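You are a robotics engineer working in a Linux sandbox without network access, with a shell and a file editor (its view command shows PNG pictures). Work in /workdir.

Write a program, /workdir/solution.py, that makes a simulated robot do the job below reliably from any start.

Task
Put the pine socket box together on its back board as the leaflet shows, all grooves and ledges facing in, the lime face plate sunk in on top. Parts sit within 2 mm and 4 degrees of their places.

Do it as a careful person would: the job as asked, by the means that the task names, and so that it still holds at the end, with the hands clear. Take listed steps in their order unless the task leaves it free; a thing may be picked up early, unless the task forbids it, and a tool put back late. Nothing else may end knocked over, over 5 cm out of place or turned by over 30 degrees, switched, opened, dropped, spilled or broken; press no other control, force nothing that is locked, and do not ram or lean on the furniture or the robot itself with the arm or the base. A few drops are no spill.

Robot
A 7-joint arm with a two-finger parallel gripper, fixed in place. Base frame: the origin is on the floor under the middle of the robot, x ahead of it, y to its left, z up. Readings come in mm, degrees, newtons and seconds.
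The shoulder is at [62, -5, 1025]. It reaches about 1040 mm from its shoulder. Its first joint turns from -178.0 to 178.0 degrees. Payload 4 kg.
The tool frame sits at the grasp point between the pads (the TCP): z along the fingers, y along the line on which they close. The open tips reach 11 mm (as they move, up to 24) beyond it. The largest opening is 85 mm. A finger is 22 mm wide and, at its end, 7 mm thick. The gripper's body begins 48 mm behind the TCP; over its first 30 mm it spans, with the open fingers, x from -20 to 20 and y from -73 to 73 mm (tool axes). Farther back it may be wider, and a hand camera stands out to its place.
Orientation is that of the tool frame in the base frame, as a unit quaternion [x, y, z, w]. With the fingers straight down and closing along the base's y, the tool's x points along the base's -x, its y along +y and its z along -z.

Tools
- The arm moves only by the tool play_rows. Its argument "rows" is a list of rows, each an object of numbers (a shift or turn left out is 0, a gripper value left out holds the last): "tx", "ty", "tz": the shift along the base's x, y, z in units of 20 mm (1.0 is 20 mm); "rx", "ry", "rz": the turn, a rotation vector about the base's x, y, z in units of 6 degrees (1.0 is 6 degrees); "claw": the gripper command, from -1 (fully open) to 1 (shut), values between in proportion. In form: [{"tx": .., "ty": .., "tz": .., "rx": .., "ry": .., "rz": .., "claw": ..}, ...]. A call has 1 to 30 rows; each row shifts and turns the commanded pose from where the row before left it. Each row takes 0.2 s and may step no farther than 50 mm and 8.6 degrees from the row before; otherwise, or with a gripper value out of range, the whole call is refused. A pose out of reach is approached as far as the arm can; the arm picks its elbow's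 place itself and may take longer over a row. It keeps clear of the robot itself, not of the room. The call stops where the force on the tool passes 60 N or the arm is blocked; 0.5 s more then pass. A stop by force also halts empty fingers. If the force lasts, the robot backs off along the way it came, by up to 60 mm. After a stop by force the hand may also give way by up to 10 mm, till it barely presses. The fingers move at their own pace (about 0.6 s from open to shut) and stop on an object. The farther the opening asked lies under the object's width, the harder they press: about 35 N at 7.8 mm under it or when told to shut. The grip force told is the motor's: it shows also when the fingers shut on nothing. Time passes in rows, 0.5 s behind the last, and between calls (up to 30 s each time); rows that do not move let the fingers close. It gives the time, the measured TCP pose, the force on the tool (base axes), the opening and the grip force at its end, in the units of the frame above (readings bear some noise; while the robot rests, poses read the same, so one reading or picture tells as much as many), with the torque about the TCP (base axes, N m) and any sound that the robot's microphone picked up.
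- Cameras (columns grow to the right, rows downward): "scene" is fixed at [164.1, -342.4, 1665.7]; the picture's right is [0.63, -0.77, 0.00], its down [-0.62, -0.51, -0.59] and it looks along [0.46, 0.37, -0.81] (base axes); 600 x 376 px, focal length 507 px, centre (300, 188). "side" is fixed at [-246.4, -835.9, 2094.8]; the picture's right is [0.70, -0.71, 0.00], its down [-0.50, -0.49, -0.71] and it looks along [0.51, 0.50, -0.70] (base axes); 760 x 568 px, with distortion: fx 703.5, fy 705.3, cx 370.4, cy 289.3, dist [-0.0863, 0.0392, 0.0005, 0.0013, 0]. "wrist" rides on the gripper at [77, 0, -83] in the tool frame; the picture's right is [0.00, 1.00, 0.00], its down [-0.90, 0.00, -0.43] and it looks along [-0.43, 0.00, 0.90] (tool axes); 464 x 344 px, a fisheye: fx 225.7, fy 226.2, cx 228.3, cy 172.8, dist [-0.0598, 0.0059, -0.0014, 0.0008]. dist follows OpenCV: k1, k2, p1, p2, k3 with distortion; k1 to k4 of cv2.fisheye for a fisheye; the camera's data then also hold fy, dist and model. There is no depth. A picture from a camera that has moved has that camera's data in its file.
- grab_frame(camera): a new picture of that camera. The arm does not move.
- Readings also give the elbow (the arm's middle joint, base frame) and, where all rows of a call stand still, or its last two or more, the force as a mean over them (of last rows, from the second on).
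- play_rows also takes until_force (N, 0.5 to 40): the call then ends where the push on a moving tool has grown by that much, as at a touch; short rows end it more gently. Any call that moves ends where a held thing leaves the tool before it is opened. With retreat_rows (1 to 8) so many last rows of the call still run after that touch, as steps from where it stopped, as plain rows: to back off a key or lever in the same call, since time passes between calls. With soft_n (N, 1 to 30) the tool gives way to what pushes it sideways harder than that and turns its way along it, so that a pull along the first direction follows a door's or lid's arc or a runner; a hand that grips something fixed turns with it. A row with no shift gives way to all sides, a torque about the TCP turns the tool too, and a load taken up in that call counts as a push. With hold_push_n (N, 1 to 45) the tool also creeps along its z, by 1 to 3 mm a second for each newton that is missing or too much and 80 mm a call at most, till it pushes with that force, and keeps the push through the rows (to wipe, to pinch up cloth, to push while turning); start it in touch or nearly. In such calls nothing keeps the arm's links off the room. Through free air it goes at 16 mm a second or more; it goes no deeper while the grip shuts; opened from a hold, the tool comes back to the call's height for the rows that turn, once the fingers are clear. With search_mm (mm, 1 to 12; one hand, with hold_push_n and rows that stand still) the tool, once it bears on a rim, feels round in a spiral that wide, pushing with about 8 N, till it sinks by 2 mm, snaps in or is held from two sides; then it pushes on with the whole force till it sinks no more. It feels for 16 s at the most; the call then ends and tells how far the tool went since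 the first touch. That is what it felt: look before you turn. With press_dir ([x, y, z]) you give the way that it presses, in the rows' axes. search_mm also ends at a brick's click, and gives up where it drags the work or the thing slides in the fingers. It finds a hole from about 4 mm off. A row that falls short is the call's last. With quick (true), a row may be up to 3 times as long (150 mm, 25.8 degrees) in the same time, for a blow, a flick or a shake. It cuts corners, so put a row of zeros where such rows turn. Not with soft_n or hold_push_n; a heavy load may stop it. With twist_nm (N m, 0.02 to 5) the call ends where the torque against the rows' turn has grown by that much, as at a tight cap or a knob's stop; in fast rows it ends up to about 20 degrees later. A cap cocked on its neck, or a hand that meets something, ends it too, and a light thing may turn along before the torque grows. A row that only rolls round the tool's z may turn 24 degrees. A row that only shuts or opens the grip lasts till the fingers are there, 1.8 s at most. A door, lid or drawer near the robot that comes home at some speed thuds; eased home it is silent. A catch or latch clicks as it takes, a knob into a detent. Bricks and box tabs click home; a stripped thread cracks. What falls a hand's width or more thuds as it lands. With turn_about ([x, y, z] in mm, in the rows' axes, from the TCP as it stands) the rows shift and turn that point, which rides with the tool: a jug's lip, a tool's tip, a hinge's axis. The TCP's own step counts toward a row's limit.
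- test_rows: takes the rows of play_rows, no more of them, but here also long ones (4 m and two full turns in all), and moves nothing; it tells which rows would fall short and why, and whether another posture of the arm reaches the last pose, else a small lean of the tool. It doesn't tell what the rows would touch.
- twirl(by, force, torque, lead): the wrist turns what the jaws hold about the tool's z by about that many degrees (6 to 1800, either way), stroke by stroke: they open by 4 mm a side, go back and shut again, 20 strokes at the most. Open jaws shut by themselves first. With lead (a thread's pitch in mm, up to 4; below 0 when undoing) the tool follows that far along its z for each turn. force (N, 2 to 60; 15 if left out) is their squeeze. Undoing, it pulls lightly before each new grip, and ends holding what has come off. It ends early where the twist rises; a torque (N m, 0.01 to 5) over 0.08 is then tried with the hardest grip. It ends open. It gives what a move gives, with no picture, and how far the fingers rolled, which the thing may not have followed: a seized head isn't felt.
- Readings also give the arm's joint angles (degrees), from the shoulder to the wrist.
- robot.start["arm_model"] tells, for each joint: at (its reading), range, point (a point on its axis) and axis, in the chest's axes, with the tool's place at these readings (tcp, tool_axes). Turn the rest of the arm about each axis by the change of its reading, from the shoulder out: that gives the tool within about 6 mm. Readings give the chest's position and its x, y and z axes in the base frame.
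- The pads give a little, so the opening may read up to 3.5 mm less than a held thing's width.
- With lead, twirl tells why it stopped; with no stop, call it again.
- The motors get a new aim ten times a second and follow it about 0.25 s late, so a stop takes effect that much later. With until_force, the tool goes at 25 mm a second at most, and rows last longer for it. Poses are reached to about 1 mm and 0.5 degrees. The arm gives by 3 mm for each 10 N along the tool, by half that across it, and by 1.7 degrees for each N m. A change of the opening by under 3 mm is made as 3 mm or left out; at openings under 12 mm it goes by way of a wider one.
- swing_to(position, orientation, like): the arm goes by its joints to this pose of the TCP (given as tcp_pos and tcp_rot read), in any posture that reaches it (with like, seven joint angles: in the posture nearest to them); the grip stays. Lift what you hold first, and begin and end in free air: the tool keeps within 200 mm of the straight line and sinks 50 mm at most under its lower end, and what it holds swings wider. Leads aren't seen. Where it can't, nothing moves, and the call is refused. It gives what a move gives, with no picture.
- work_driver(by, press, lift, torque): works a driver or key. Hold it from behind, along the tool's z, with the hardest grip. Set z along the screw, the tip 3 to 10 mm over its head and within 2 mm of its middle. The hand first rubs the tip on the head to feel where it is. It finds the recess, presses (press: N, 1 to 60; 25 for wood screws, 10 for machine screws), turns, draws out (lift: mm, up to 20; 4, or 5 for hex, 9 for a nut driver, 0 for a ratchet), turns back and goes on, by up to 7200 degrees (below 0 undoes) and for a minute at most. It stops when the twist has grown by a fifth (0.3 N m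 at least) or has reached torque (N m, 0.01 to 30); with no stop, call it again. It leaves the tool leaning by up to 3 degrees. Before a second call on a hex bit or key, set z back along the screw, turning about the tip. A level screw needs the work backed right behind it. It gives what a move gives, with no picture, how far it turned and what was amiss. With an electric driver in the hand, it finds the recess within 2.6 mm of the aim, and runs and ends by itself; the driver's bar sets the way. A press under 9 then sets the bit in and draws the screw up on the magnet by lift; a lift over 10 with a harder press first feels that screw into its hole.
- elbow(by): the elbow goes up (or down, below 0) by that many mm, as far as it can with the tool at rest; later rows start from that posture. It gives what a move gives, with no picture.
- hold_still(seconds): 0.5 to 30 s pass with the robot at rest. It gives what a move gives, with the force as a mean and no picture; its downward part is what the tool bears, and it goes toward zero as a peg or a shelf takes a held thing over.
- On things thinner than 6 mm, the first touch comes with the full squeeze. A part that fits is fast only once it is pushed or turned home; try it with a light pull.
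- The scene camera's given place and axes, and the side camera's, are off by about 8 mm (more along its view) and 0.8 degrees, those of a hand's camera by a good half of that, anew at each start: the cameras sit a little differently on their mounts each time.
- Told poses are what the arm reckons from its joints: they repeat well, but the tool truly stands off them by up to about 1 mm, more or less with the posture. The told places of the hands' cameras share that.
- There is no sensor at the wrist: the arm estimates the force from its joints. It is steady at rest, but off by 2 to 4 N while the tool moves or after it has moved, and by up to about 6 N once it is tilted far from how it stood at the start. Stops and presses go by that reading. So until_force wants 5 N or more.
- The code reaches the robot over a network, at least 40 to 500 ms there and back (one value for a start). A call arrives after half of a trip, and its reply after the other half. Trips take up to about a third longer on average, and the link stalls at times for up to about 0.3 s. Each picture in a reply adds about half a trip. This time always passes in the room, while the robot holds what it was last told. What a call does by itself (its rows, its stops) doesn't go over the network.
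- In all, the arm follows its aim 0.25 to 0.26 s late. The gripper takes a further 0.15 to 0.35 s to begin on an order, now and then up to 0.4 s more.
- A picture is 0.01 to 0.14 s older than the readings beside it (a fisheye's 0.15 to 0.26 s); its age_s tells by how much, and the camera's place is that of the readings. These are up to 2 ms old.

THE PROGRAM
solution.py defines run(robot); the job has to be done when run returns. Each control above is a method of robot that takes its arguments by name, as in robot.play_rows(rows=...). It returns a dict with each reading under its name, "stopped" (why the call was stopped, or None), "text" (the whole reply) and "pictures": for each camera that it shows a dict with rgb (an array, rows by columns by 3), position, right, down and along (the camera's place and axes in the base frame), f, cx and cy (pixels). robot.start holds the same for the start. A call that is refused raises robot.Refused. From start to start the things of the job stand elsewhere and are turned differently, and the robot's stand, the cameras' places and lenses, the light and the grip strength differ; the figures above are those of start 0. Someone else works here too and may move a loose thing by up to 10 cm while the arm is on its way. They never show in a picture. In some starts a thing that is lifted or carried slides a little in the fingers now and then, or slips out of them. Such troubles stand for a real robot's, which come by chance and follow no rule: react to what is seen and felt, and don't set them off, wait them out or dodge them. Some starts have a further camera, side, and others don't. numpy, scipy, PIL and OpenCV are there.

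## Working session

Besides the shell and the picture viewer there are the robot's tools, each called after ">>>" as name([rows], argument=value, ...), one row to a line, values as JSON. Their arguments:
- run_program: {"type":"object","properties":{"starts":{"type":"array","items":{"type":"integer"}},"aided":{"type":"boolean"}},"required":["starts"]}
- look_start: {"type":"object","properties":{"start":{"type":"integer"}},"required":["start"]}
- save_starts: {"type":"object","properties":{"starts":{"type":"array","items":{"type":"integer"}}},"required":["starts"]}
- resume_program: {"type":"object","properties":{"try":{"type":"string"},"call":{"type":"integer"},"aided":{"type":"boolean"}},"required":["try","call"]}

Start 0 reads:
time_s: 0.0
tcp_pos: [414.0, 267.9, 995.6]
tcp_rot: [0.0, 1.0, 0.0, 0.0]
wrist_force: [0.0, 0.0, 0.0]
torque: [0.0, 0.0, 0.0]
finger_gap: 85.2
grasp_force: 0.1
joint angles: [22.3, 22.6, -21.1, 89.4, 8.5, 69.6, 135.2]
elbow: [210.2, 55.1, 1414.1]
chest position: [0.1, 0.0, 1024.7]
chest axes: [[1.0, 0.0004, 0.0], [-0.0004, 1.0, 0.0], [0.0, 0.0, 1.0]]
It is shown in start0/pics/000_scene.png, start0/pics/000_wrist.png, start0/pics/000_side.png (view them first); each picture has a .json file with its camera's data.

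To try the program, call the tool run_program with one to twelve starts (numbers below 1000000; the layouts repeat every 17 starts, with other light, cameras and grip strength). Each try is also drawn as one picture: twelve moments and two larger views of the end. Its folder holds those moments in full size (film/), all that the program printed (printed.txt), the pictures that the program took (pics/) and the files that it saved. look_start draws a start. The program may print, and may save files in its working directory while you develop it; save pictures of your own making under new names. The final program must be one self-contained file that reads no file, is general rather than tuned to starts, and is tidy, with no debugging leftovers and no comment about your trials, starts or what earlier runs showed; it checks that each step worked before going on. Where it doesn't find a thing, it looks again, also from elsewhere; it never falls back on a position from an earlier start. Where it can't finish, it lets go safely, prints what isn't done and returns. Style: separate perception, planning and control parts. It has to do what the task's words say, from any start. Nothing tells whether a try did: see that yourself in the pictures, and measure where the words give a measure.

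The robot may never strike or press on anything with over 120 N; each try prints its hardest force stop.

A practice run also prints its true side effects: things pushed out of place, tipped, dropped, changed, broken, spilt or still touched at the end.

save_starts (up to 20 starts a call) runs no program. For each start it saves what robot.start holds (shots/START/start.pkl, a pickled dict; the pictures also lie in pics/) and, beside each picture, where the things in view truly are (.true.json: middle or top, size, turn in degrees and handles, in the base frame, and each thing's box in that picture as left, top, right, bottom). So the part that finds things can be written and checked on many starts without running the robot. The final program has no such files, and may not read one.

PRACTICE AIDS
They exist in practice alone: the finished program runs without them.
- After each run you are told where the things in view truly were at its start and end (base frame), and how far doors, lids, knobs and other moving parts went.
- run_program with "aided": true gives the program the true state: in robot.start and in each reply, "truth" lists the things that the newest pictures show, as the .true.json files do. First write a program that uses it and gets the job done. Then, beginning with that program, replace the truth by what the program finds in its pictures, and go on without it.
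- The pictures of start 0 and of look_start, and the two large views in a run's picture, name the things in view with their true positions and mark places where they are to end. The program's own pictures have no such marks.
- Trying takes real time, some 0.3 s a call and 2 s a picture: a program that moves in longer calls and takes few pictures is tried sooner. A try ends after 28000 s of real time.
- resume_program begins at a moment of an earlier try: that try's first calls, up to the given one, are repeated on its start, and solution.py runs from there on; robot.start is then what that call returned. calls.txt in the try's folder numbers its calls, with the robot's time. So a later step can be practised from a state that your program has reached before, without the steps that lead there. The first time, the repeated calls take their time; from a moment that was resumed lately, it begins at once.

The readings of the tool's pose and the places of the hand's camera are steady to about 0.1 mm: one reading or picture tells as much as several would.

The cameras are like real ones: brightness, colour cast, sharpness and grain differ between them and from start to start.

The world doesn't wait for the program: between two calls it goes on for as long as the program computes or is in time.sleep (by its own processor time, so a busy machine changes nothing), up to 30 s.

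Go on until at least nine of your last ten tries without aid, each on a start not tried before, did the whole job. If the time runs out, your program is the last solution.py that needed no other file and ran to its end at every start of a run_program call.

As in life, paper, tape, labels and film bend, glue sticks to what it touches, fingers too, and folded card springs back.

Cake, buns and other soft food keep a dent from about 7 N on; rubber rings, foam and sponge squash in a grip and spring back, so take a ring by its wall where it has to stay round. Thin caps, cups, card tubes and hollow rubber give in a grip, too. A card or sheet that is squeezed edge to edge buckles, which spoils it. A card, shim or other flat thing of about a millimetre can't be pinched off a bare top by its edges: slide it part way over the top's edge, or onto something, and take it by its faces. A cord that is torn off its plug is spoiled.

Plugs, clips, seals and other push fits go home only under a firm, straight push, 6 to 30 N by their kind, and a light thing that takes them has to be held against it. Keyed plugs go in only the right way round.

```bash
cd /workdir; ls -laR . | head -50; cat start0/pics/*.json; nproc; free -g; python3 -c "import cv2, scipy, numpy, sys; print(sys.version, cv2.__version__, scipy.__version__, numpy.__version__)"; pip list 2>/dev/null
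```

```text
.:
total 16
drwxr-xr-x  4 agent agent 4096 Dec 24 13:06 .
drwxr-xr-x 22 root  root  4096 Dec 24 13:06 ..
drwxr-xr-x  2 agent agent 4096 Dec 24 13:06 pics
drwxr-xr-x  3 agent agent 4096 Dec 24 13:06 start0

./pics:
total 8
drwxr-xr-x 2 agent agent 4096 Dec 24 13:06 .
drwxr-xr-x 4 agent agent 4096 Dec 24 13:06 ..

./start0:
total 12
drwxr-xr-x 3 agent agent 4096 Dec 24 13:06 .
drwxr-xr-x 4 agent agent 4096 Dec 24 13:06 ..
drwxr-xr-x 2 agent agent 4096 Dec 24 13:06 pics

./start0/pics:
total 1264
drwxr-xr-x 2 agent agent   4096 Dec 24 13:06 .
drwxr-xr-x 3 agent agent   4096 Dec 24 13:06 ..
-rw-r--r-- 1 agent agent    196 Jan  1  1970 000_scene.json
-rw-r--r-- 1 agent agent 337689 Jan  1  1970 000_scene.png
-rw-r--r-- 1 agent agent    276 Jan  1  1970 000_side.json
-rw-r--r-- 1 agent agent 693889 Jan  1  1970 000_side.png
-rw-r--r-- 1 agent agent    270 Jan  1  1970 000_wrist.json
-rw-r--r-- 1 agent agent 235927 Jan  1  1970 000_wrist.png
{"position": [164.1, -342.4, 1665.7], "right": [0.6326, -0.7745, 0.0], "down": [-0.625, -0.5105, -0.5907], "along": [0.4574, 0.3736, -0.8069], "f": 507.1, "cx": 300.0, "cy": 188.0, "age_s": 0.074}{"position": [-246.4, -835.9, 2094.8], "right": [0.6995, -0.7147, 0.0], "down": [-0.5025, -0.4918, -0.7111], "along": [0.5082, 0.4974, -0.7031], "f": 703.5, "cx": 370.4, "cy": 289.3, "fy": 705.3, "dist": [-0.0863, 0.0392, 0.0005, 0.0013, 0], "model": "radial", "age_s": 0.065}{"position": [336.4, 265.9, 1078.6], "right": [-0.0005, 1.0, 0.0003], "down": [0.9025, 0.0003, 0.4306], "along": [0.4306, 0.0005, -0.9026], "f": 225.7, "cx": 228.3, "cy": 172.8, "fy": 226.2, "dist": [-0.0598, 0.0059, -0.0014, 0.0008], "model": "fisheye", "age_s": 0.194}2
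               total        used        free      shared  buff/cache   available
Mem:               3           0           3           0           0           3
Swap:              0           0           0
3.13.15 (main, Aug  5 2026, 12:25:43) [GCC 15.3.0] 4.12.0 1.16.1 2.3.5
```

View /workdir/start0/pics/000_scene.png

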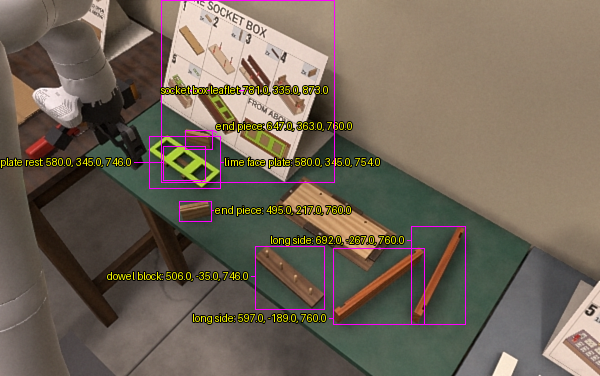

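View /workdir/start0/pics/000_wrist.png

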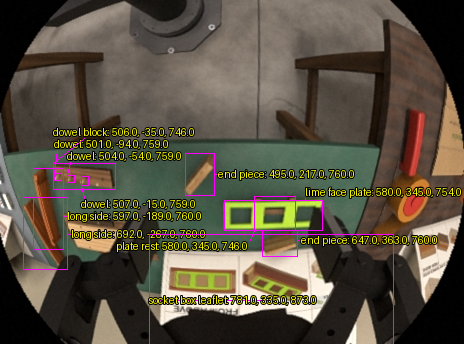

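View /workdir/start0/pics/000_side.png

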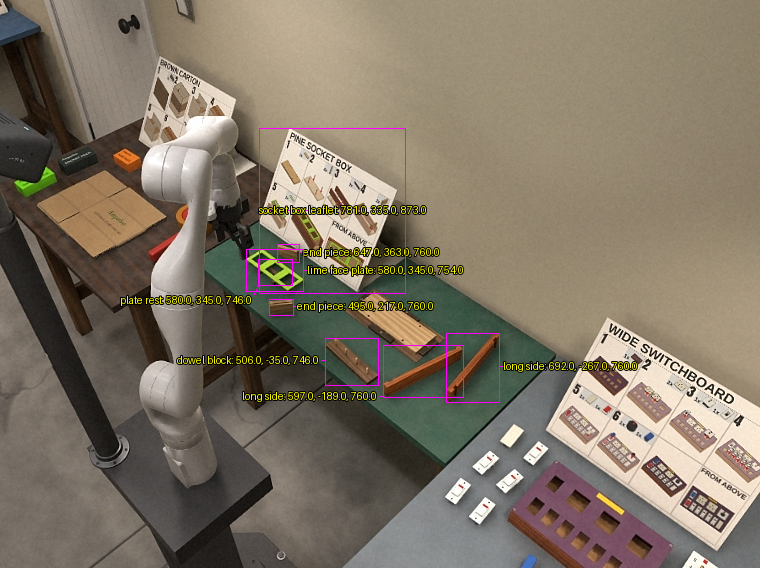

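>>> save_starts(starts=[0,1,2,3,4,5,6,7,8,9,10,11,12,13,14,15,16])

```text
shots/0: start.pkl, pics/000_scene.true.json, pics/000_wrist.true.json, pics/000_side.true.json
shots/1: start.pkl, pics/000_scene.true.json, pics/000_wrist.true.json, pics/000_side.true.json
shots/2: start.pkl, pics/000_scene.true.json, pics/000_wrist.true.json, pics/000_side.true.json
shots/3: start.pkl, pics/000_scene.true.json, pics/000_wrist.true.json, pics/000_side.true.json
shots/4: start.pkl, pics/000_scene.true.json, pics/000_wrist.true.json, pics/000_side.true.json
shots/5: start.pkl, pics/000_scene.true.json, pics/000_wrist.true.json, pics/000_side.true.json
shots/6: start.pkl, pics/000_scene.true.json, pics/000_wrist.true.json, pics/000_side.true.json
shots/7: start.pkl, pics/000_scene.true.json, pics/000_wrist.true.json, pics/000_side.true.json
shots/8: start.pkl, pics/000_scene.true.json, pics/000_wrist.true.json, pics/000_side.true.json
shots/9: start.pkl, pics/000_scene.true.json, pics/000_wrist.true.json, pics/000_side.true.json
shots/10: start.pkl, pics/000_scene.true.json, pics/000_wrist.true.json, pics/000_side.true.json
shots/11: start.pkl, pics/000_scene.true.json, pics/000_wrist.true.json, pics/000_side.true.json
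shots/12: start.pkl, pics/000_scene.true.json, pics/000_wrist.true.json, pics/000_side.true.json
shots/13: start.pkl, pics/000_scene.true.json, pics/000_wrist.true.json, pics/000_side.true.json
shots/14: start.pkl, pics/000_scene.true.json, pics/000_wrist.true.json, pics/000_side.true.json
shots/15: start.pkl, pics/000_scene.true.json, pics/000_wrist.true.json, pics/000_side.true.json
shots/16: start.pkl, pics/000_scene.true.json, pics/000_wrist.true.json, pics/000_side.true.json
```

>>> look_start(start=1)

```text
time_s: 0.0
tcp_pos: [447.8, -307.7, 1061.0]
tcp_rot: [0.0, 1.0, 0.0, 0.0]
wrist_force: [0.0, 0.0, 0.0]
torque: [0.0, 0.0, 0.0]
finger_gap: 85.3
grasp_force: 0.0
joint angles: [-24.0, 26.4, 24.5, 71.1, -10.7, 84.7, -132.7]
elbow: [231.0, -81.9, 1401.0]
chest position: [0.1, 0.2, 1024.7]
chest axes: [[1.0, 0.0004, 0.0], [-0.0004, 1.0, 0.0], [0.0, 0.0, 1.0]]
pictures: runs/002_start1/pics/000_scene.png, runs/002_start1/pics/000_wrist.png, runs/002_start1/pics/000_side.png
```

```bash
cd /workdir; cat shots/0/pics/000_scene.true.json; echo; cat shots/0/pics/000_wrist.true.json; echo; python3 -c "
import pickle
d=pickle.load(open('shots/0/start.pkl','rb'))
for k,v in d.items():
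    if k=='pictures':
        for c,p in v.items(): print(c,{a:(b if a!='rgb' else b.shape) for a,b in p.items()})
    else: print(k,':',v)
"
```

```text
{"time_s": 0.0, "things": [{"name": "dowel", "centre": [507.0, -15.0, 759.0], "size": [6.0, 6.0, 30.0], "yaw": -95.0, "tilt": 0, "foot_top_z": [744.0, 774.0]}, {"name": "dowel", "centre": [504.0, -54.0, 759.0], "size": [6.0, 6.0, 30.0], "yaw": -95.0, "tilt": 0, "foot_top_z": [744.0, 774.0]}, {"name": "dowel", "centre": [501.0, -94.0, 759.0], "size": [6.0, 6.0, 30.0], "yaw": -95.0, "tilt": 0, "foot_top_z": [744.0, 774.0]}, {"name": "long side", "centre": [597.0, -189.0, 760.0], "size": [220.0, 14.0, 40.0], "yaw": 166.0, "tilt": 0, "foot_top_z": [740.0, 780.0], "box": [333, 248, 424, 324]}, {"name": "end piece", "centre": [495.0, 217.0, 760.0], "size": [12.0, 61.0, 40.0], "yaw": 52.0, "tilt": 0, "foot_top_z": [740.0, 780.0], "box": [179, 201, 211, 221]}, {"name": "long side", "centre": [692.0, -267.0, 760.0], "size": [220.0, 14.0, 40.0], "yaw": 7.0, "tilt": 0, "foot_top_z": [740.0, 780.0], "box": [411, 226, 465, 324]}, {"name": "end piece", "centre": [647.0, 363.0, 760.0], "size": [12.0, 61.0, 40.0], "yaw": -159.0, "tilt": 0, "foot_top_z": [740.0, 780.0], "box": [185, 130, 212, 149]}, {"name": "lime face plate", "centre": [580.0, 345.0, 754.0], "size": [179.0, 59.0, 4.0], "yaw": -90.0, "tilt": 0, "foot_top_z": [752.0, 756.0], "box": [149, 136, 220, 188]}, {"name": "plate rest", "centre": [580.0, 345.0, 746.0], "size": [70.0, 68.0, 12.0], "yaw": -90.0, "tilt": 0, "foot_top_z": [740.0, 752.0], "box": [163, 146, 205, 180]}, {"name": "dowel block", "centre": [506.0, -35.0, 746.0], "size": [160.0, 36.0, 12.0], "yaw": -95.0, "tilt": 0, "foot_top_z": [740.0, 752.0], "box": [255, 246, 324, 309]}, {"name": "socket box leaflet", "centre":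 [781.0, 335.0, 873.0], "size": [420.0, 193.0, 265.0], "yaw": -90.0, "tilt": 0, "foot_top_z": [740.0, 1005.0], "box": [161, 0, 334, 182]}]}
{"time_s": 0.0, "things": [{"name": "dowel", "centre": [507.0, -15.0, 759.0], "size": [6.0, 6.0, 30.0], "yaw": -95.0, "tilt": 0, "foot_top_z": [744.0, 774.0], "box": [81, 176, 88, 185]}, {"name": "dowel", "centre": [504.0, -54.0, 759.0], "size": [6.0, 6.0, 30.0], "yaw": -95.0, "tilt": 0, "foot_top_z": [744.0, 774.0], "box": [67, 175, 74, 182]}, {"name": "dowel", "centre": [501.0, -94.0, 759.0], "size": [6.0, 6.0, 30.0], "yaw": -95.0, "tilt": 0, "foot_top_z": [744.0, 774.0], "box": [54, 173, 61, 180]}, {"name": "long side", "centre": [597.0, -189.0, 760.0], "size": [220.0, 14.0, 40.0], "yaw": 166.0, "tilt": 0, "foot_top_z": [740.0, 780.0], "box": [33, 168, 63, 249]}, {"name": "end piece", "centre": [495.0, 217.0, 760.0], "size": [12.0, 61.0, 40.0], "yaw": 52.0, "tilt": 0, "foot_top_z": [740.0, 780.0], "box": [185, 153, 214, 195]}, {"name": "long side", "centre": [692.0, -267.0, 760.0], "size": [220.0, 14.0, 40.0], "yaw": 7.0, "tilt": 0, "foot_top_z": [740.0, 780.0], "box": [23, 197, 67, 269]}, {"name": "end piece", "centre": [647.0, 363.0, 760.0], "size": [12.0, 61.0, 40.0], "yaw": -159.0, "tilt": 0, "foot_top_z": [740.0, 780.0], "box": [262, 230, 297, 256]}, {"name": "lime face plate", "centre": [580.0, 345.0, 754.0], "size": [179.0, 59.0, 4.0], "yaw": -90.0, "tilt": 0, "foot_top_z": [752.0, 756.0], "box": [224, 200, 322, 230]}, {"name": "plate rest", "centre": [580.0, 345.0, 746.0], "size": [70.0, 68.0, 12.0], "yaw": -90.0, "tilt": 0, "foot_top_z": [740.0, 752.0], "box": [254, 196, 295, 230]}, {"name": "dowel block", "centre": [506.0, -35.0, 746.0], "size": [160.0, 36.0, 12.0], "yaw": -95.0, "tilt": 0, "foot_top_z": [740.0, 752.0],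 "box": [53, 163, 115, 189]}, {"name": "socket box leaflet", "centre": [781.0, 335.0, 873.0], "size": [420.0, 193.0, 265.0], "yaw": -90.0, "tilt": 0, "foot_top_z": [740.0, 1005.0], "box": [149, 234, 393, 372]}]}
stopped : None
text : time_s: 0.0
tcp_pos: [414.0, 267.9, 995.6]
tcp_rot: [0.0, 1.0, 0.0, 0.0]
wrist_force: [0.0, 0.0, 0.0]
torque: [0.0, 0.0, 0.0]
finger_gap: 85.2
grasp_force: 0.1
joint angles: [22.3, 22.6, -21.1, 89.4, 8.5, 69.6, 135.2]
elbow: [210.2, 55.1, 1414.1]
chest position: [0.1, 0.0, 1024.7]
chest axes: [[1.0, 0.0004, 0.0], [-0.0004, 1.0, 0.0], [0.0, 0.0, 1.0]]
time_s : 0.0
tcp_pos : [414.0, 267.9, 995.6]
tcp_rot : [0.0, 1.0, 0.0, 0.0]
wrist_force : [0.0, 0.0, 0.0]
torque : [0.0, 0.0, 0.0]
finger_gap : 85.2
grasp_force : 0.1
joint angles : [22.3, 22.6, -21.1, 89.4, 8.5, 69.6, 135.2]
elbow : [210.2, 55.1, 1414.1]
chest position : [0.1, 0.0, 1024.7]
chest axes : [[1.0, 0.0004, 0.0], [-0.0004, 1.0, 0.0], [0.0, 0.0, 1.0]]
scene {'position': array([ 164.1, -342.4, 1665.7]), 'right': array([ 0.6326, -0.7745,  0.    ]), 'down': array([-0.625 , -0.5105, -0.5907]), 'along': array([ 0.4574,  0.3736, -0.8069]), 'f': 507.1, 'cx': 300.0, 'cy': 188.0, 'age_s': 0.074, 'rgb': (376, 600, 3)}
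wrist {'position': array([ 336.4,  265.9, 1078.6]), 'right': array([-5.e-04,  1.e+00,  3.e-04]), 'down': array([9.025e-01, 3.000e-04, 4.306e-01]), 'along': array([ 4.306e-01,  5.000e-04, -9.026e-01]), 'f': 225.7, 'cx': 228.3, 'cy': 172.8, 'fy': 226.2, 'dist': array([-0.0598,  0.0059, -0.0014,  0.0008]), 'model': 'fisheye', 'age_s': 0.194, 'rgb': (344, 464, 3)}
side {'position': array([-246.4, -835.9, 2094.8]), 'right': array([ 0.6995, -0.7147,  0.    ]), 'down': array([-0.5025, -0.4918, -0.7111]), 'along': array([ 0.5082,  0.4974, -0.7031]), 'f': 703.5, 'cx': 370.4, 'cy': 289.3, 'fy': 705.3, 'dist': array([-0.0863,  0.0392,  0.0005,  0.0013,  0.    ]), 'model': 'radial', 'age_s': 0.065, 'rgb': (568, 760, 3)}
arm_model : {'at': [22.28, 22.62, -21.07, 89.4, 8.48, 69.56, 135.19], 'range': [[-175.0, 175.0], [-126.0, 126.0], [-175.0, 175.0], [2.0, 145.0], [-175.0, 175.0], [-117.0, 117.0], [-175.0, 175.0]], 'point': [[60.0, 0.0, -128.4], [62.0, -5.0, 0.0], [139.3, 19.8, 194.2], [210.0, 55.2, 389.3], [344.2, 197.6, 317.4], [414.5, 267.7, 280.4], [414.4, 267.8, 112.9]], 'axis': [[0.0, 0.0, 1.0], [-0.3791, 0.9253, 0.0], [-0.3558, -0.1458, -0.9231], [-0.6609, 0.7376, 0.1383], [-0.6644, -0.6607, 0.3492], [-0.7051, 0.7091, 0.0001], [0.0001, 0.0, 1.0]], 'slides': [False, False, False, False, False, False, False], 'tcp': [414.3, 267.8, -29.1], 'tool_axes': [[-1.0, -0.0004, 0.0001], [-0.0004, 1.0, 0.0], [-0.0001, 0.0, -1.0]]}
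```

View /workdir/runs/002_start1/pics/000_scene.png

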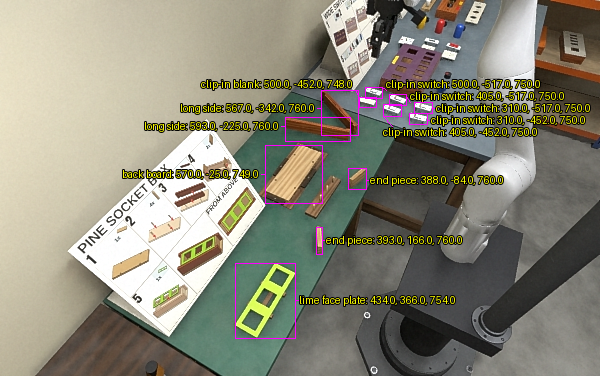

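View /workdir/runs/002_start1/pics/000_wrist.png

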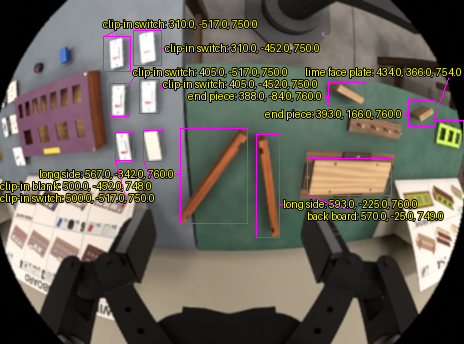

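```bash
cd /workdir; cat > dump.py <<'E'
import json,pickle,glob,sys
for s in range(17):
    d=pickle.load(open(f'shots/{s}/start.pkl','rb'))
    print('== start',s,d['tcp_pos'],d['tcp_rot'],list(d['pictures']), 'chest',d['chest position'], 'scene',d['pictures']['scene']['position'])
    seen={}
    for f in glob.glob(f'shots/{s}/pics/*.true.json'):
        for t in json.load(open(f))['things']:
            seen[(t['name'],tuple(t['centre']))]=t
    for k in sorted(seen):
        t=seen[k]
        if t['name'].startswith('clip'): continue
        print('   ',t['name'],t['centre'],t['size'],t['yaw'],{a:b for a,b in t.items() if a not in('name','centre','size','yaw','box','tilt','foot_top_z')} or '')
E
python3 dump.py
```

```text
== start 0 [414.0, 267.9, 995.6] [0.0, 1.0, 0.0, 0.0] ['scene', 'wrist', 'side'] chest [0.1, 0.0, 1024.7] scene [ 164.1 -342.4 1665.7]
    dowel [501.0, -94.0, 759.0] [6.0, 6.0, 30.0] -95.0 
    dowel [504.0, -54.0, 759.0] [6.0, 6.0, 30.0] -95.0 
    dowel [507.0, -15.0, 759.0] [6.0, 6.0, 30.0] -95.0 
    dowel block [506.0, -35.0, 746.0] [160.0, 36.0, 12.0] -95.0 
    end piece [495.0, 217.0, 760.0] [12.0, 61.0, 40.0] 52.0 
    end piece [647.0, 363.0, 760.0] [12.0, 61.0, 40.0] -159.0 
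    lime face plate [580.0, 345.0, 754.0] [179.0, 59.0, 4.0] -90.0 
    long side [597.0, -189.0, 760.0] [220.0, 14.0, 40.0] 166.0 
    long side [692.0, -267.0, 760.0] [220.0, 14.0, 40.0] 7.0 
    plate rest [580.0, 345.0, 746.0] [70.0, 68.0, 12.0] -90.0 
    socket box leaflet [781.0, 335.0, 873.0] [420.0, 193.0, 265.0] -90.0 
== start 1 [447.8, -307.7, 1061.0] [0.0, 1.0, 0.0, 0.0] ['scene', 'wrist', 'side'] chest [0.1, 0.2, 1024.7] scene [ 199.6  650.7 1612.3]
    back board [570.0, -25.0, 749.0] [220.0, 80.0, 12.0] -90.0 
    dowel [448.0, -43.0, 759.0] [6.0, 6.0, 30.0] -92.0 
    dowel [450.0, -3.0, 759.0] [6.0, 6.0, 30.0] -92.0 
    dowel [451.0, 37.0, 759.0] [6.0, 6.0, 30.0] -92.0 
    dowel [453.0, 77.0, 759.0] [6.0, 6.0, 30.0] -92.0 
    end piece [388.0, -84.0, 760.0] [12.0, 61.0, 40.0] 163.0 
    end piece [393.0, 166.0, 760.0] [12.0, 61.0, 40.0] 29.0 
    lime face plate [434.0, 366.0, 754.0] [179.0, 59.0, 4.0] -90.0 
    long side [567.0, -342.0, 760.0] [220.0, 14.0, 40.0] 146.0 
    long side [593.0, -225.0, 760.0] [220.0, 14.0, 40.0] 12.0 
== start 2 [444.0, -113.8, 1087.1] [-0.001, 1.0, 0.0, 0.0] ['scene', 'wrist', 'side'] chest [-0.0, 0.1, 1024.8] scene [  34.   734.1 1412.6]
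    dowel [542.0, 108.0, 759.0] [6.0, 6.0, 30.0] -74.0 
    dowel block [558.0, 50.0, 746.0] [160.0, 36.0, 12.0] -74.0 
    end piece [568.0, 185.0, 760.0] [12.0, 61.0, 40.0] -106.0 
    end piece [699.0, 374.0, 760.0] [12.0, 61.0, 40.0] 4.0 
    lime face plate [572.0, 335.0, 754.0] [179.0, 59.0, 4.0] -88.0 
    long side [692.0, -288.0, 760.0] [220.0, 14.0, 40.0] 172.0 
    long side [714.0, -152.0, 760.0] [220.0, 14.0, 40.0] -166.0 
== start 3 [515.5, -110.2, 1000.1] [0.001, 1.0, 0.0, 0.0] ['scene', 'wrist', 'side'] chest [-0.2, -0.1, 1024.7] scene [   6.2  817.6 1468.1]
    back board [620.0, 125.0, 749.0] [220.0, 80.0, 12.0] -90.0 
    dowel [497.0, 75.0, 759.0] [6.0, 6.0, 30.0] -100.0 
    dowel [504.0, 114.0, 759.0] [6.0, 6.0, 30.0] -100.0 
    dowel [511.0, 153.0, 759.0] [6.0, 6.0, 30.0] -100.0 
    dowel [518.0, 193.0, 759.0] [6.0, 6.0, 30.0] -100.0 
    dowel block [508.0, 134.0, 746.0] [160.0, 36.0, 12.0] -100.0 
    end piece [448.0, 215.0, 760.0] [12.0, 61.0, 40.0] 170.0 
    end piece [460.0, -30.0, 760.0] [12.0, 61.0, 40.0] 118.0 
    lime face plate [515.0, 503.0, 754.0] [179.0, 59.0, 4.0] -62.0 
    long side [618.0, -107.0, 760.0] [220.0, 14.0, 40.0] -3.0 
    long side [706.0, -168.0, 760.0] [220.0, 14.0, 40.0] 177.0 
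== start 4 [424.6, 288.7, 1081.8] [0.0, 1.0, 0.0, 0.0] ['scene', 'wrist', 'side'] chest [-0.1, 0.2, 1024.9] scene [ 6.000e-01 -4.423e+02  1.375e+03]
    dowel [564.0, 74.0, 759.0] [6.0, 6.0, 30.0] -90.0 
    dowel [564.0, 114.0, 759.0] [6.0, 6.0, 30.0] -90.0 
    dowel [565.0, -6.0, 759.0] [6.0, 6.0, 30.0] -90.0 
    dowel [565.0, 34.0, 759.0] [6.0, 6.0, 30.0] -90.0 
    dowel block [564.0, 54.0, 746.0] [160.0, 36.0, 12.0] -90.0 
    end piece [489.0, 304.0, 760.0] [12.0, 61.0, 40.0] -1.0 
    end piece [494.0, -58.0, 760.0] [12.0, 61.0, 40.0] -7.0 
    lime face plate [579.0, 376.0, 754.0] [179.0, 59.0, 4.0] -84.0 
    long side [654.0, -169.0, 760.0] [220.0, 14.0, 40.0] -15.0 
    long side [719.0, -243.0, 760.0] [220.0, 14.0, 40.0] 2.0 
    plate rest [579.0, 376.0, 746.0] [70.0, 68.0, 12.0] -84.0 
    socket box leaflet [780.0, 374.0, 873.0] [420.0, 193.0, 265.0] -93.0 
== start 5 [304.7, -326.6, 989.2] [0.0, 1.0, 0.0, 0.0] ['scene', 'wrist', 'side'] chest [-0.0, 0.1, 1024.7] scene [-136.2  803.1 1698.3]
    blue fuse [430.0, -655.0, 753.0] [18.0, 36.0, 27.0] -82.0 
    end piece [528.0, 348.0, 760.0] [12.0, 61.0, 40.0] 174.0 
    end piece [606.0, 87.0, 760.0] [12.0, 61.0, 40.0] 85.0 
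    lime face plate [615.0, 267.0, 754.0] [179.0, 59.0, 4.0] -100.0 
    long side [652.0, -333.0, 760.0] [220.0, 14.0, 40.0] -170.0 
    long side [726.0, -209.0, 760.0] [220.0, 14.0, 40.0] -153.0 
== start 6 [493.5, -95.2, 981.0] [0.0, 1.0, -0.001, -0.001] ['scene', 'wrist', 'side'] chest [-0.0, 0.0, 1024.9] scene [  66.3 -670.8 1882.2]
    back board [720.0, -125.0, 749.0] [220.0, 80.0, 12.0] -90.0 
    dowel [553.0, -46.0, 759.0] [6.0, 6.0, 30.0] -71.0 
    dowel [566.0, -84.0, 759.0] [6.0, 6.0, 30.0] -71.0 
    dowel [580.0, -122.0, 759.0] [6.0, 6.0, 30.0] -71.0 
    dowel [593.0, -160.0, 759.0] [6.0, 6.0, 30.0] -71.0 
    dowel block [573.0, -103.0, 746.0] [160.0, 36.0, 12.0] -71.0 
    end piece [568.0, 284.0, 760.0] [12.0, 61.0, 40.0] -8.0 
    end piece [620.0, 38.0, 760.0] [12.0, 61.0, 40.0] 140.0 
    lime face plate [672.0, 232.0, 754.0] [179.0, 59.0, 4.0] -82.0 
    long side [626.0, -383.0, 760.0] [220.0, 14.0, 40.0] -165.0 
    long side [681.0, -303.0, 760.0] [220.0, 14.0, 40.0] -11.0 
    plate rest [672.0, 232.0, 746.0] [70.0, 68.0, 12.0] -82.0 
== start 7 [310.2, -338.9, 1001.7] [0.001, 1.0, 0.0, 0.0] ['scene', 'wrist', 'side'] chest [0.0, 0.0, 1024.8] scene [ 208.4  513.4 1618. ]
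    blue fuse [380.0, -705.0, 753.0] [18.0, 36.0, 27.0] -82.0 
    dowel block [531.0, -77.0, 746.0] [160.0, 36.0, 12.0] -60.0 
    end piece [587.0, 64.0, 760.0] [12.0, 61.0, 40.0] 147.0 
    end piece [617.0, 192.0, 760.0] [12.0, 61.0, 40.0] -171.0 
    lime face plate [523.0, 260.0, 754.0] [179.0, 59.0, 4.0] -78.0 
    long side [580.0, -377.0, 760.0] [220.0, 14.0, 40.0] -3.0 
    long side [679.0, -279.0, 760.0] [220.0, 14.0, 40.0] -14.0 
== start 8 [385.3, 221.5, 991.3] [0.0, 1.0, 0.0, 0.001] ['scene', 'wrist', 'side'] chest [0.1, 0.0, 1024.9] scene [-243.4 -793.4 1619.4]
    dowel [498.0, -33.0, 759.0] [6.0, 6.0, 30.0] -86.0 
    dowel [501.0, -73.0, 759.0] [6.0, 6.0, 30.0] -86.0 
    dowel [503.0, -113.0, 759.0] [6.0, 6.0, 30.0] -86.0 
    dowel [506.0, -153.0, 759.0] [6.0, 6.0, 30.0] -86.0 
    dowel block [502.0, -93.0, 746.0] [160.0, 36.0, 12.0] -86.0 
    end piece [424.0, 16.0, 760.0] [12.0, 61.0, 40.0] 29.0 
    end piece [539.0, 64.0, 760.0] [12.0, 61.0, 40.0] -75.0 
    lime face plate [521.0, 288.0, 754.0] [179.0, 59.0, 4.0] -97.0 
    long side [623.0, -395.0, 760.0] [220.0, 14.0, 40.0] -13.0 
    long side [646.0, -298.0, 760.0] [220.0, 14.0, 40.0] 6.0 
    plate rest [521.0, 288.0, 746.0] [70.0, 68.0, 12.0] -97.0 
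    red tape gun [458.0, 552.0, 769.0] [307.0, 125.0, 58.0] 5.0 {'handles': [[367.0, 527.0, 769.0]]}
    socket box leaflet [707.0, 233.0, 873.0] [420.0, 193.0, 265.0] -90.0 
== start 9 [469.1, 123.7, 1080.8] [0.0, 1.0, 0.0, 0.0] ['scene', 'wrist', 'side'] chest [-0.1, -0.0, 1024.8] scene [ 133.8 -504.5 1564.9]
    dowel [580.0, 83.0, 759.0] [6.0, 6.0, 30.0] -76.0 
    dowel [590.0, 45.0, 759.0] [6.0, 6.0, 30.0] -76.0 
    dowel [600.0, 6.0, 759.0] [6.0, 6.0, 30.0] -76.0 
    dowel [610.0, -33.0, 759.0] [6.0, 6.0, 30.0] -76.0 
    dowel block [595.0, 25.0, 746.0] [160.0, 36.0, 12.0] -76.0 
    end piece [598.0, 155.0, 760.0] [12.0, 61.0, 40.0] 86.0 
    end piece [670.0, 95.0, 760.0] [12.0, 61.0, 40.0] 32.0 
    lime face plate [620.0, 301.0, 754.0] [179.0, 59.0, 4.0] -111.0 
    long side [683.0, -352.0, 760.0] [220.0, 14.0, 40.0] -26.0 
    long side [703.0, -258.0, 760.0] [220.0, 14.0, 40.0] 177.0 
    plate rest [620.0, 301.0, 746.0] [70.0, 68.0, 12.0] -111.0 
== start 10 [321.6, 328.4, 1063.2] [0.0, 1.0, 0.0, 0.0] ['scene', 'wrist', 'side'] chest [-0.1, -0.1, 1024.9] scene [ 367.4  917.2 1344.4]
    dowel [592.0, 81.0, 759.0] [6.0, 6.0, 30.0] -114.0 
    end piece [584.0, 257.0, 760.0] [12.0, 61.0, 40.0] -109.0 
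    end piece [668.0, 268.0, 760.0] [12.0, 61.0, 40.0] -106.0 
    lime face plate [595.0, 393.0, 754.0] [179.0, 59.0, 4.0] -93.0 
    long side [634.0, -153.0, 760.0] [220.0, 14.0, 40.0] -50.0 
    long side [868.0, 56.0, 760.0] [220.0, 14.0, 40.0] -87.0 
    plate rest [595.0, 393.0, 746.0] [70.0, 68.0, 12.0] -93.0 
== start 11 [506.5, -197.5, 1012.2] [-0.001, 1.0, 0.0, 0.0] ['scene', 'wrist', 'side'] chest [-0.1, 0.0, 1024.8] scene [  74.1  720.3 1417.2]
    back board [570.0, -75.0, 749.0] [220.0, 80.0, 12.0] -90.0 
    dowel [431.0, 13.0, 759.0] [6.0, 6.0, 30.0] -76.0 
    dowel [440.0, -25.0, 759.0] [6.0, 6.0, 30.0] -76.0 
    dowel [450.0, -64.0, 759.0] [6.0, 6.0, 30.0] -76.0 
    dowel [460.0, -103.0, 759.0] [6.0, 6.0, 30.0] -76.0 
    dowel block [445.0, -45.0, 746.0] [160.0, 36.0, 12.0] -76.0 
    end piece [380.0, 68.0, 760.0] [12.0, 61.0, 40.0] -169.0 
    end piece [422.0, 155.0, 760.0] [12.0, 61.0, 40.0] 15.0 
    lime face plate [421.0, 328.0, 754.0] [179.0, 59.0, 4.0] -102.0 
    long side [482.0, -356.0, 760.0] [220.0, 14.0, 40.0] 168.0 
    long side [534.0, -261.0, 760.0] [220.0, 14.0, 40.0] 156.0 
== start 12 [360.1, -232.5, 1003.8] [0.0, 1.0, 0.0, 0.0] ['scene', 'wrist', 'side'] chest [0.1, -0.2, 1024.9] scene [ 118.7  465.  1642.8]
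    back board [670.0, -125.0, 749.0] [220.0, 80.0, 12.0] -90.0 
    dowel [492.0, -8.0, 759.0] [6.0, 6.0, 30.0] -73.0 
    dowel [504.0, -47.0, 759.0] [6.0, 6.0, 30.0] -73.0 
    dowel [516.0, -85.0, 759.0] [6.0, 6.0, 30.0] -73.0 
    dowel [528.0, -123.0, 759.0] [6.0, 6.0, 30.0] -73.0 
    dowel block [510.0, -66.0, 746.0] [160.0, 36.0, 12.0] -73.0 
    end piece [552.0, -199.0, 760.0] [12.0, 61.0, 40.0] 172.0 
    end piece [566.0, 98.0, 760.0] [12.0, 61.0, 40.0] 130.0 
    lime face plate [564.0, 277.0, 754.0] [179.0, 59.0, 4.0] -86.0 
    long side [621.0, -290.0, 760.0] [220.0, 14.0, 40.0] -176.0 
    long side [641.0, -386.0, 760.0] [220.0, 14.0, 40.0] -32.0 
== start 13 [413.5, 200.5, 1082.0] [0.0, 1.0, 0.0, 0.001] ['scene', 'wrist', 'side'] chest [0.1, -0.0, 1024.7] scene [ 400.7  779.8 1376.4]
    end piece [556.0, 80.0, 760.0] [12.0, 61.0, 40.0] -85.0 
    end piece [630.0, 44.0, 760.0] [12.0, 61.0, 40.0] 176.0 
    lime face plate [602.0, 262.0, 754.0] [179.0, 59.0, 4.0] -70.0 
    long side [629.0, -392.0, 760.0] [220.0, 14.0, 40.0] -28.0 
    long side [774.0, -290.0, 760.0] [220.0, 14.0, 40.0] 174.0 
    plate rest [602.0, 262.0, 746.0] [70.0, 68.0, 12.0] -70.0 
== start 14 [444.5, 119.3, 1048.9] [0.0, 1.0, 0.0, 0.001] ['scene', 'wrist', 'side'] chest [-0.0, 0.1, 1024.8] scene [  12.7  731.2 1480.7]
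    back board [620.0, 25.0, 749.0] [220.0, 80.0, 12.0] -90.0 
    dowel block [486.0, -10.0, 746.0] [160.0, 36.0, 12.0] -100.0 
    end piece [445.0, 351.0, 760.0] [12.0, 61.0, 40.0] -139.0 
    end piece [450.0, 130.0, 760.0] [12.0, 61.0, 40.0] -24.0 
    lime face plate [547.0, 332.0, 754.0] [179.0, 59.0, 4.0] -73.0 
    long side [532.0, -187.0, 760.0] [220.0, 14.0, 40.0] -18.0 
    long side [574.0, -298.0, 760.0] [220.0, 14.0, 40.0] -27.0 
    plate rest [547.0, 332.0, 746.0] [70.0, 68.0, 12.0] -73.0 
    socket box leaflet [731.0, 385.0, 873.0] [420.0, 193.0, 265.0] -90.0 
== start 15 [249.4, -386.3, 981.9] [0.0, 1.0, 0.001, 0.0] ['scene', 'wrist', 'side'] chest [0.1, 0.1, 1024.9] scene [ 101.6  432.6 1575.9]
    blue fuse [330.0, -755.0, 753.0] [18.0, 36.0, 27.0] -82.0 
    dowel [492.0, -164.0, 759.0] [6.0, 6.0, 30.0] -74.0 
    dowel [514.0, -241.0, 759.0] [6.0, 6.0, 30.0] -74.0 
    dowel block [497.0, -183.0, 746.0] [160.0, 36.0, 12.0] -74.0 
    end piece [463.0, 170.0, 760.0] [12.0, 61.0, 40.0] -59.0 
    end piece [502.0, 79.0, 760.0] [12.0, 61.0, 40.0] -8.0 
    lime face plate [545.0, 270.0, 754.0] [179.0, 59.0, 4.0] -92.0 
    long side [517.0, -409.0, 760.0] [220.0, 14.0, 40.0] -20.0 
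    long side [669.0, -329.0, 760.0] [220.0, 14.0, 40.0] -5.0 
== start 16 [442.6, 120.5, 1016.5] [0.0, 1.0, 0.001, 0.002] ['scene', 'wrist', 'side'] chest [-0.0, 0.1, 1024.7] scene [ -55.6 -538.  1445.3]
    back board [670.0, -25.0, 749.0] [220.0, 80.0, 12.0] -90.0 
    dowel [492.0, -10.0, 759.0] [6.0, 6.0, 30.0] -79.0 
    dowel [500.0, -49.0, 759.0] [6.0, 6.0, 30.0] -79.0 
    dowel [507.0, -88.0, 759.0] [6.0, 6.0, 30.0] -79.0 
    dowel [515.0, -127.0, 759.0] [6.0, 6.0, 30.0] -79.0 
    dowel block [503.0, -68.0, 746.0] [160.0, 36.0, 12.0] -79.0 
    end piece [577.0, 100.0, 760.0] [12.0, 61.0, 40.0] -175.0 
    end piece [584.0, -25.0, 760.0] [12.0, 61.0, 40.0] -155.0 
    lime face plate [603.0, 273.0, 754.0] [179.0, 59.0, 4.0] -81.0 
    long side [608.0, -199.0, 760.0] [220.0, 14.0, 40.0] 177.0 
    long side [633.0, -318.0, 760.0] [220.0, 14.0, 40.0] 28.0 
    plate rest [603.0, 273.0, 746.0] [70.0, 68.0, 12.0] -81.0 
    socket box leaflet [781.0, 335.0, 873.0] [420.0, 193.0, 265.0] -90.0 
```

```bash
cd /workdir; mkdir -p tmp; python3 -c "
import pickle,cv2,numpy as np
ims=[]
for s in range(17):
    d=pickle.load(open(f'shots/{s}/start.pkl','rb'))
    im=d['pictures']['scene']['rgb'][:,:,::-1].copy()
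    cv2.putText(im,str(s),(5,25),0,1,(0,255,255),2)
    ims.append(im)
ims.append(ims[0]*0)
for k in range(2):
    cv2.imwrite(f'tmp/m{k}.png',np.vstack([np.hstack(ims[k*9+r*3:k*9+r*3+3]) for r in range(3)]))
"
```

```text
(no output)
```

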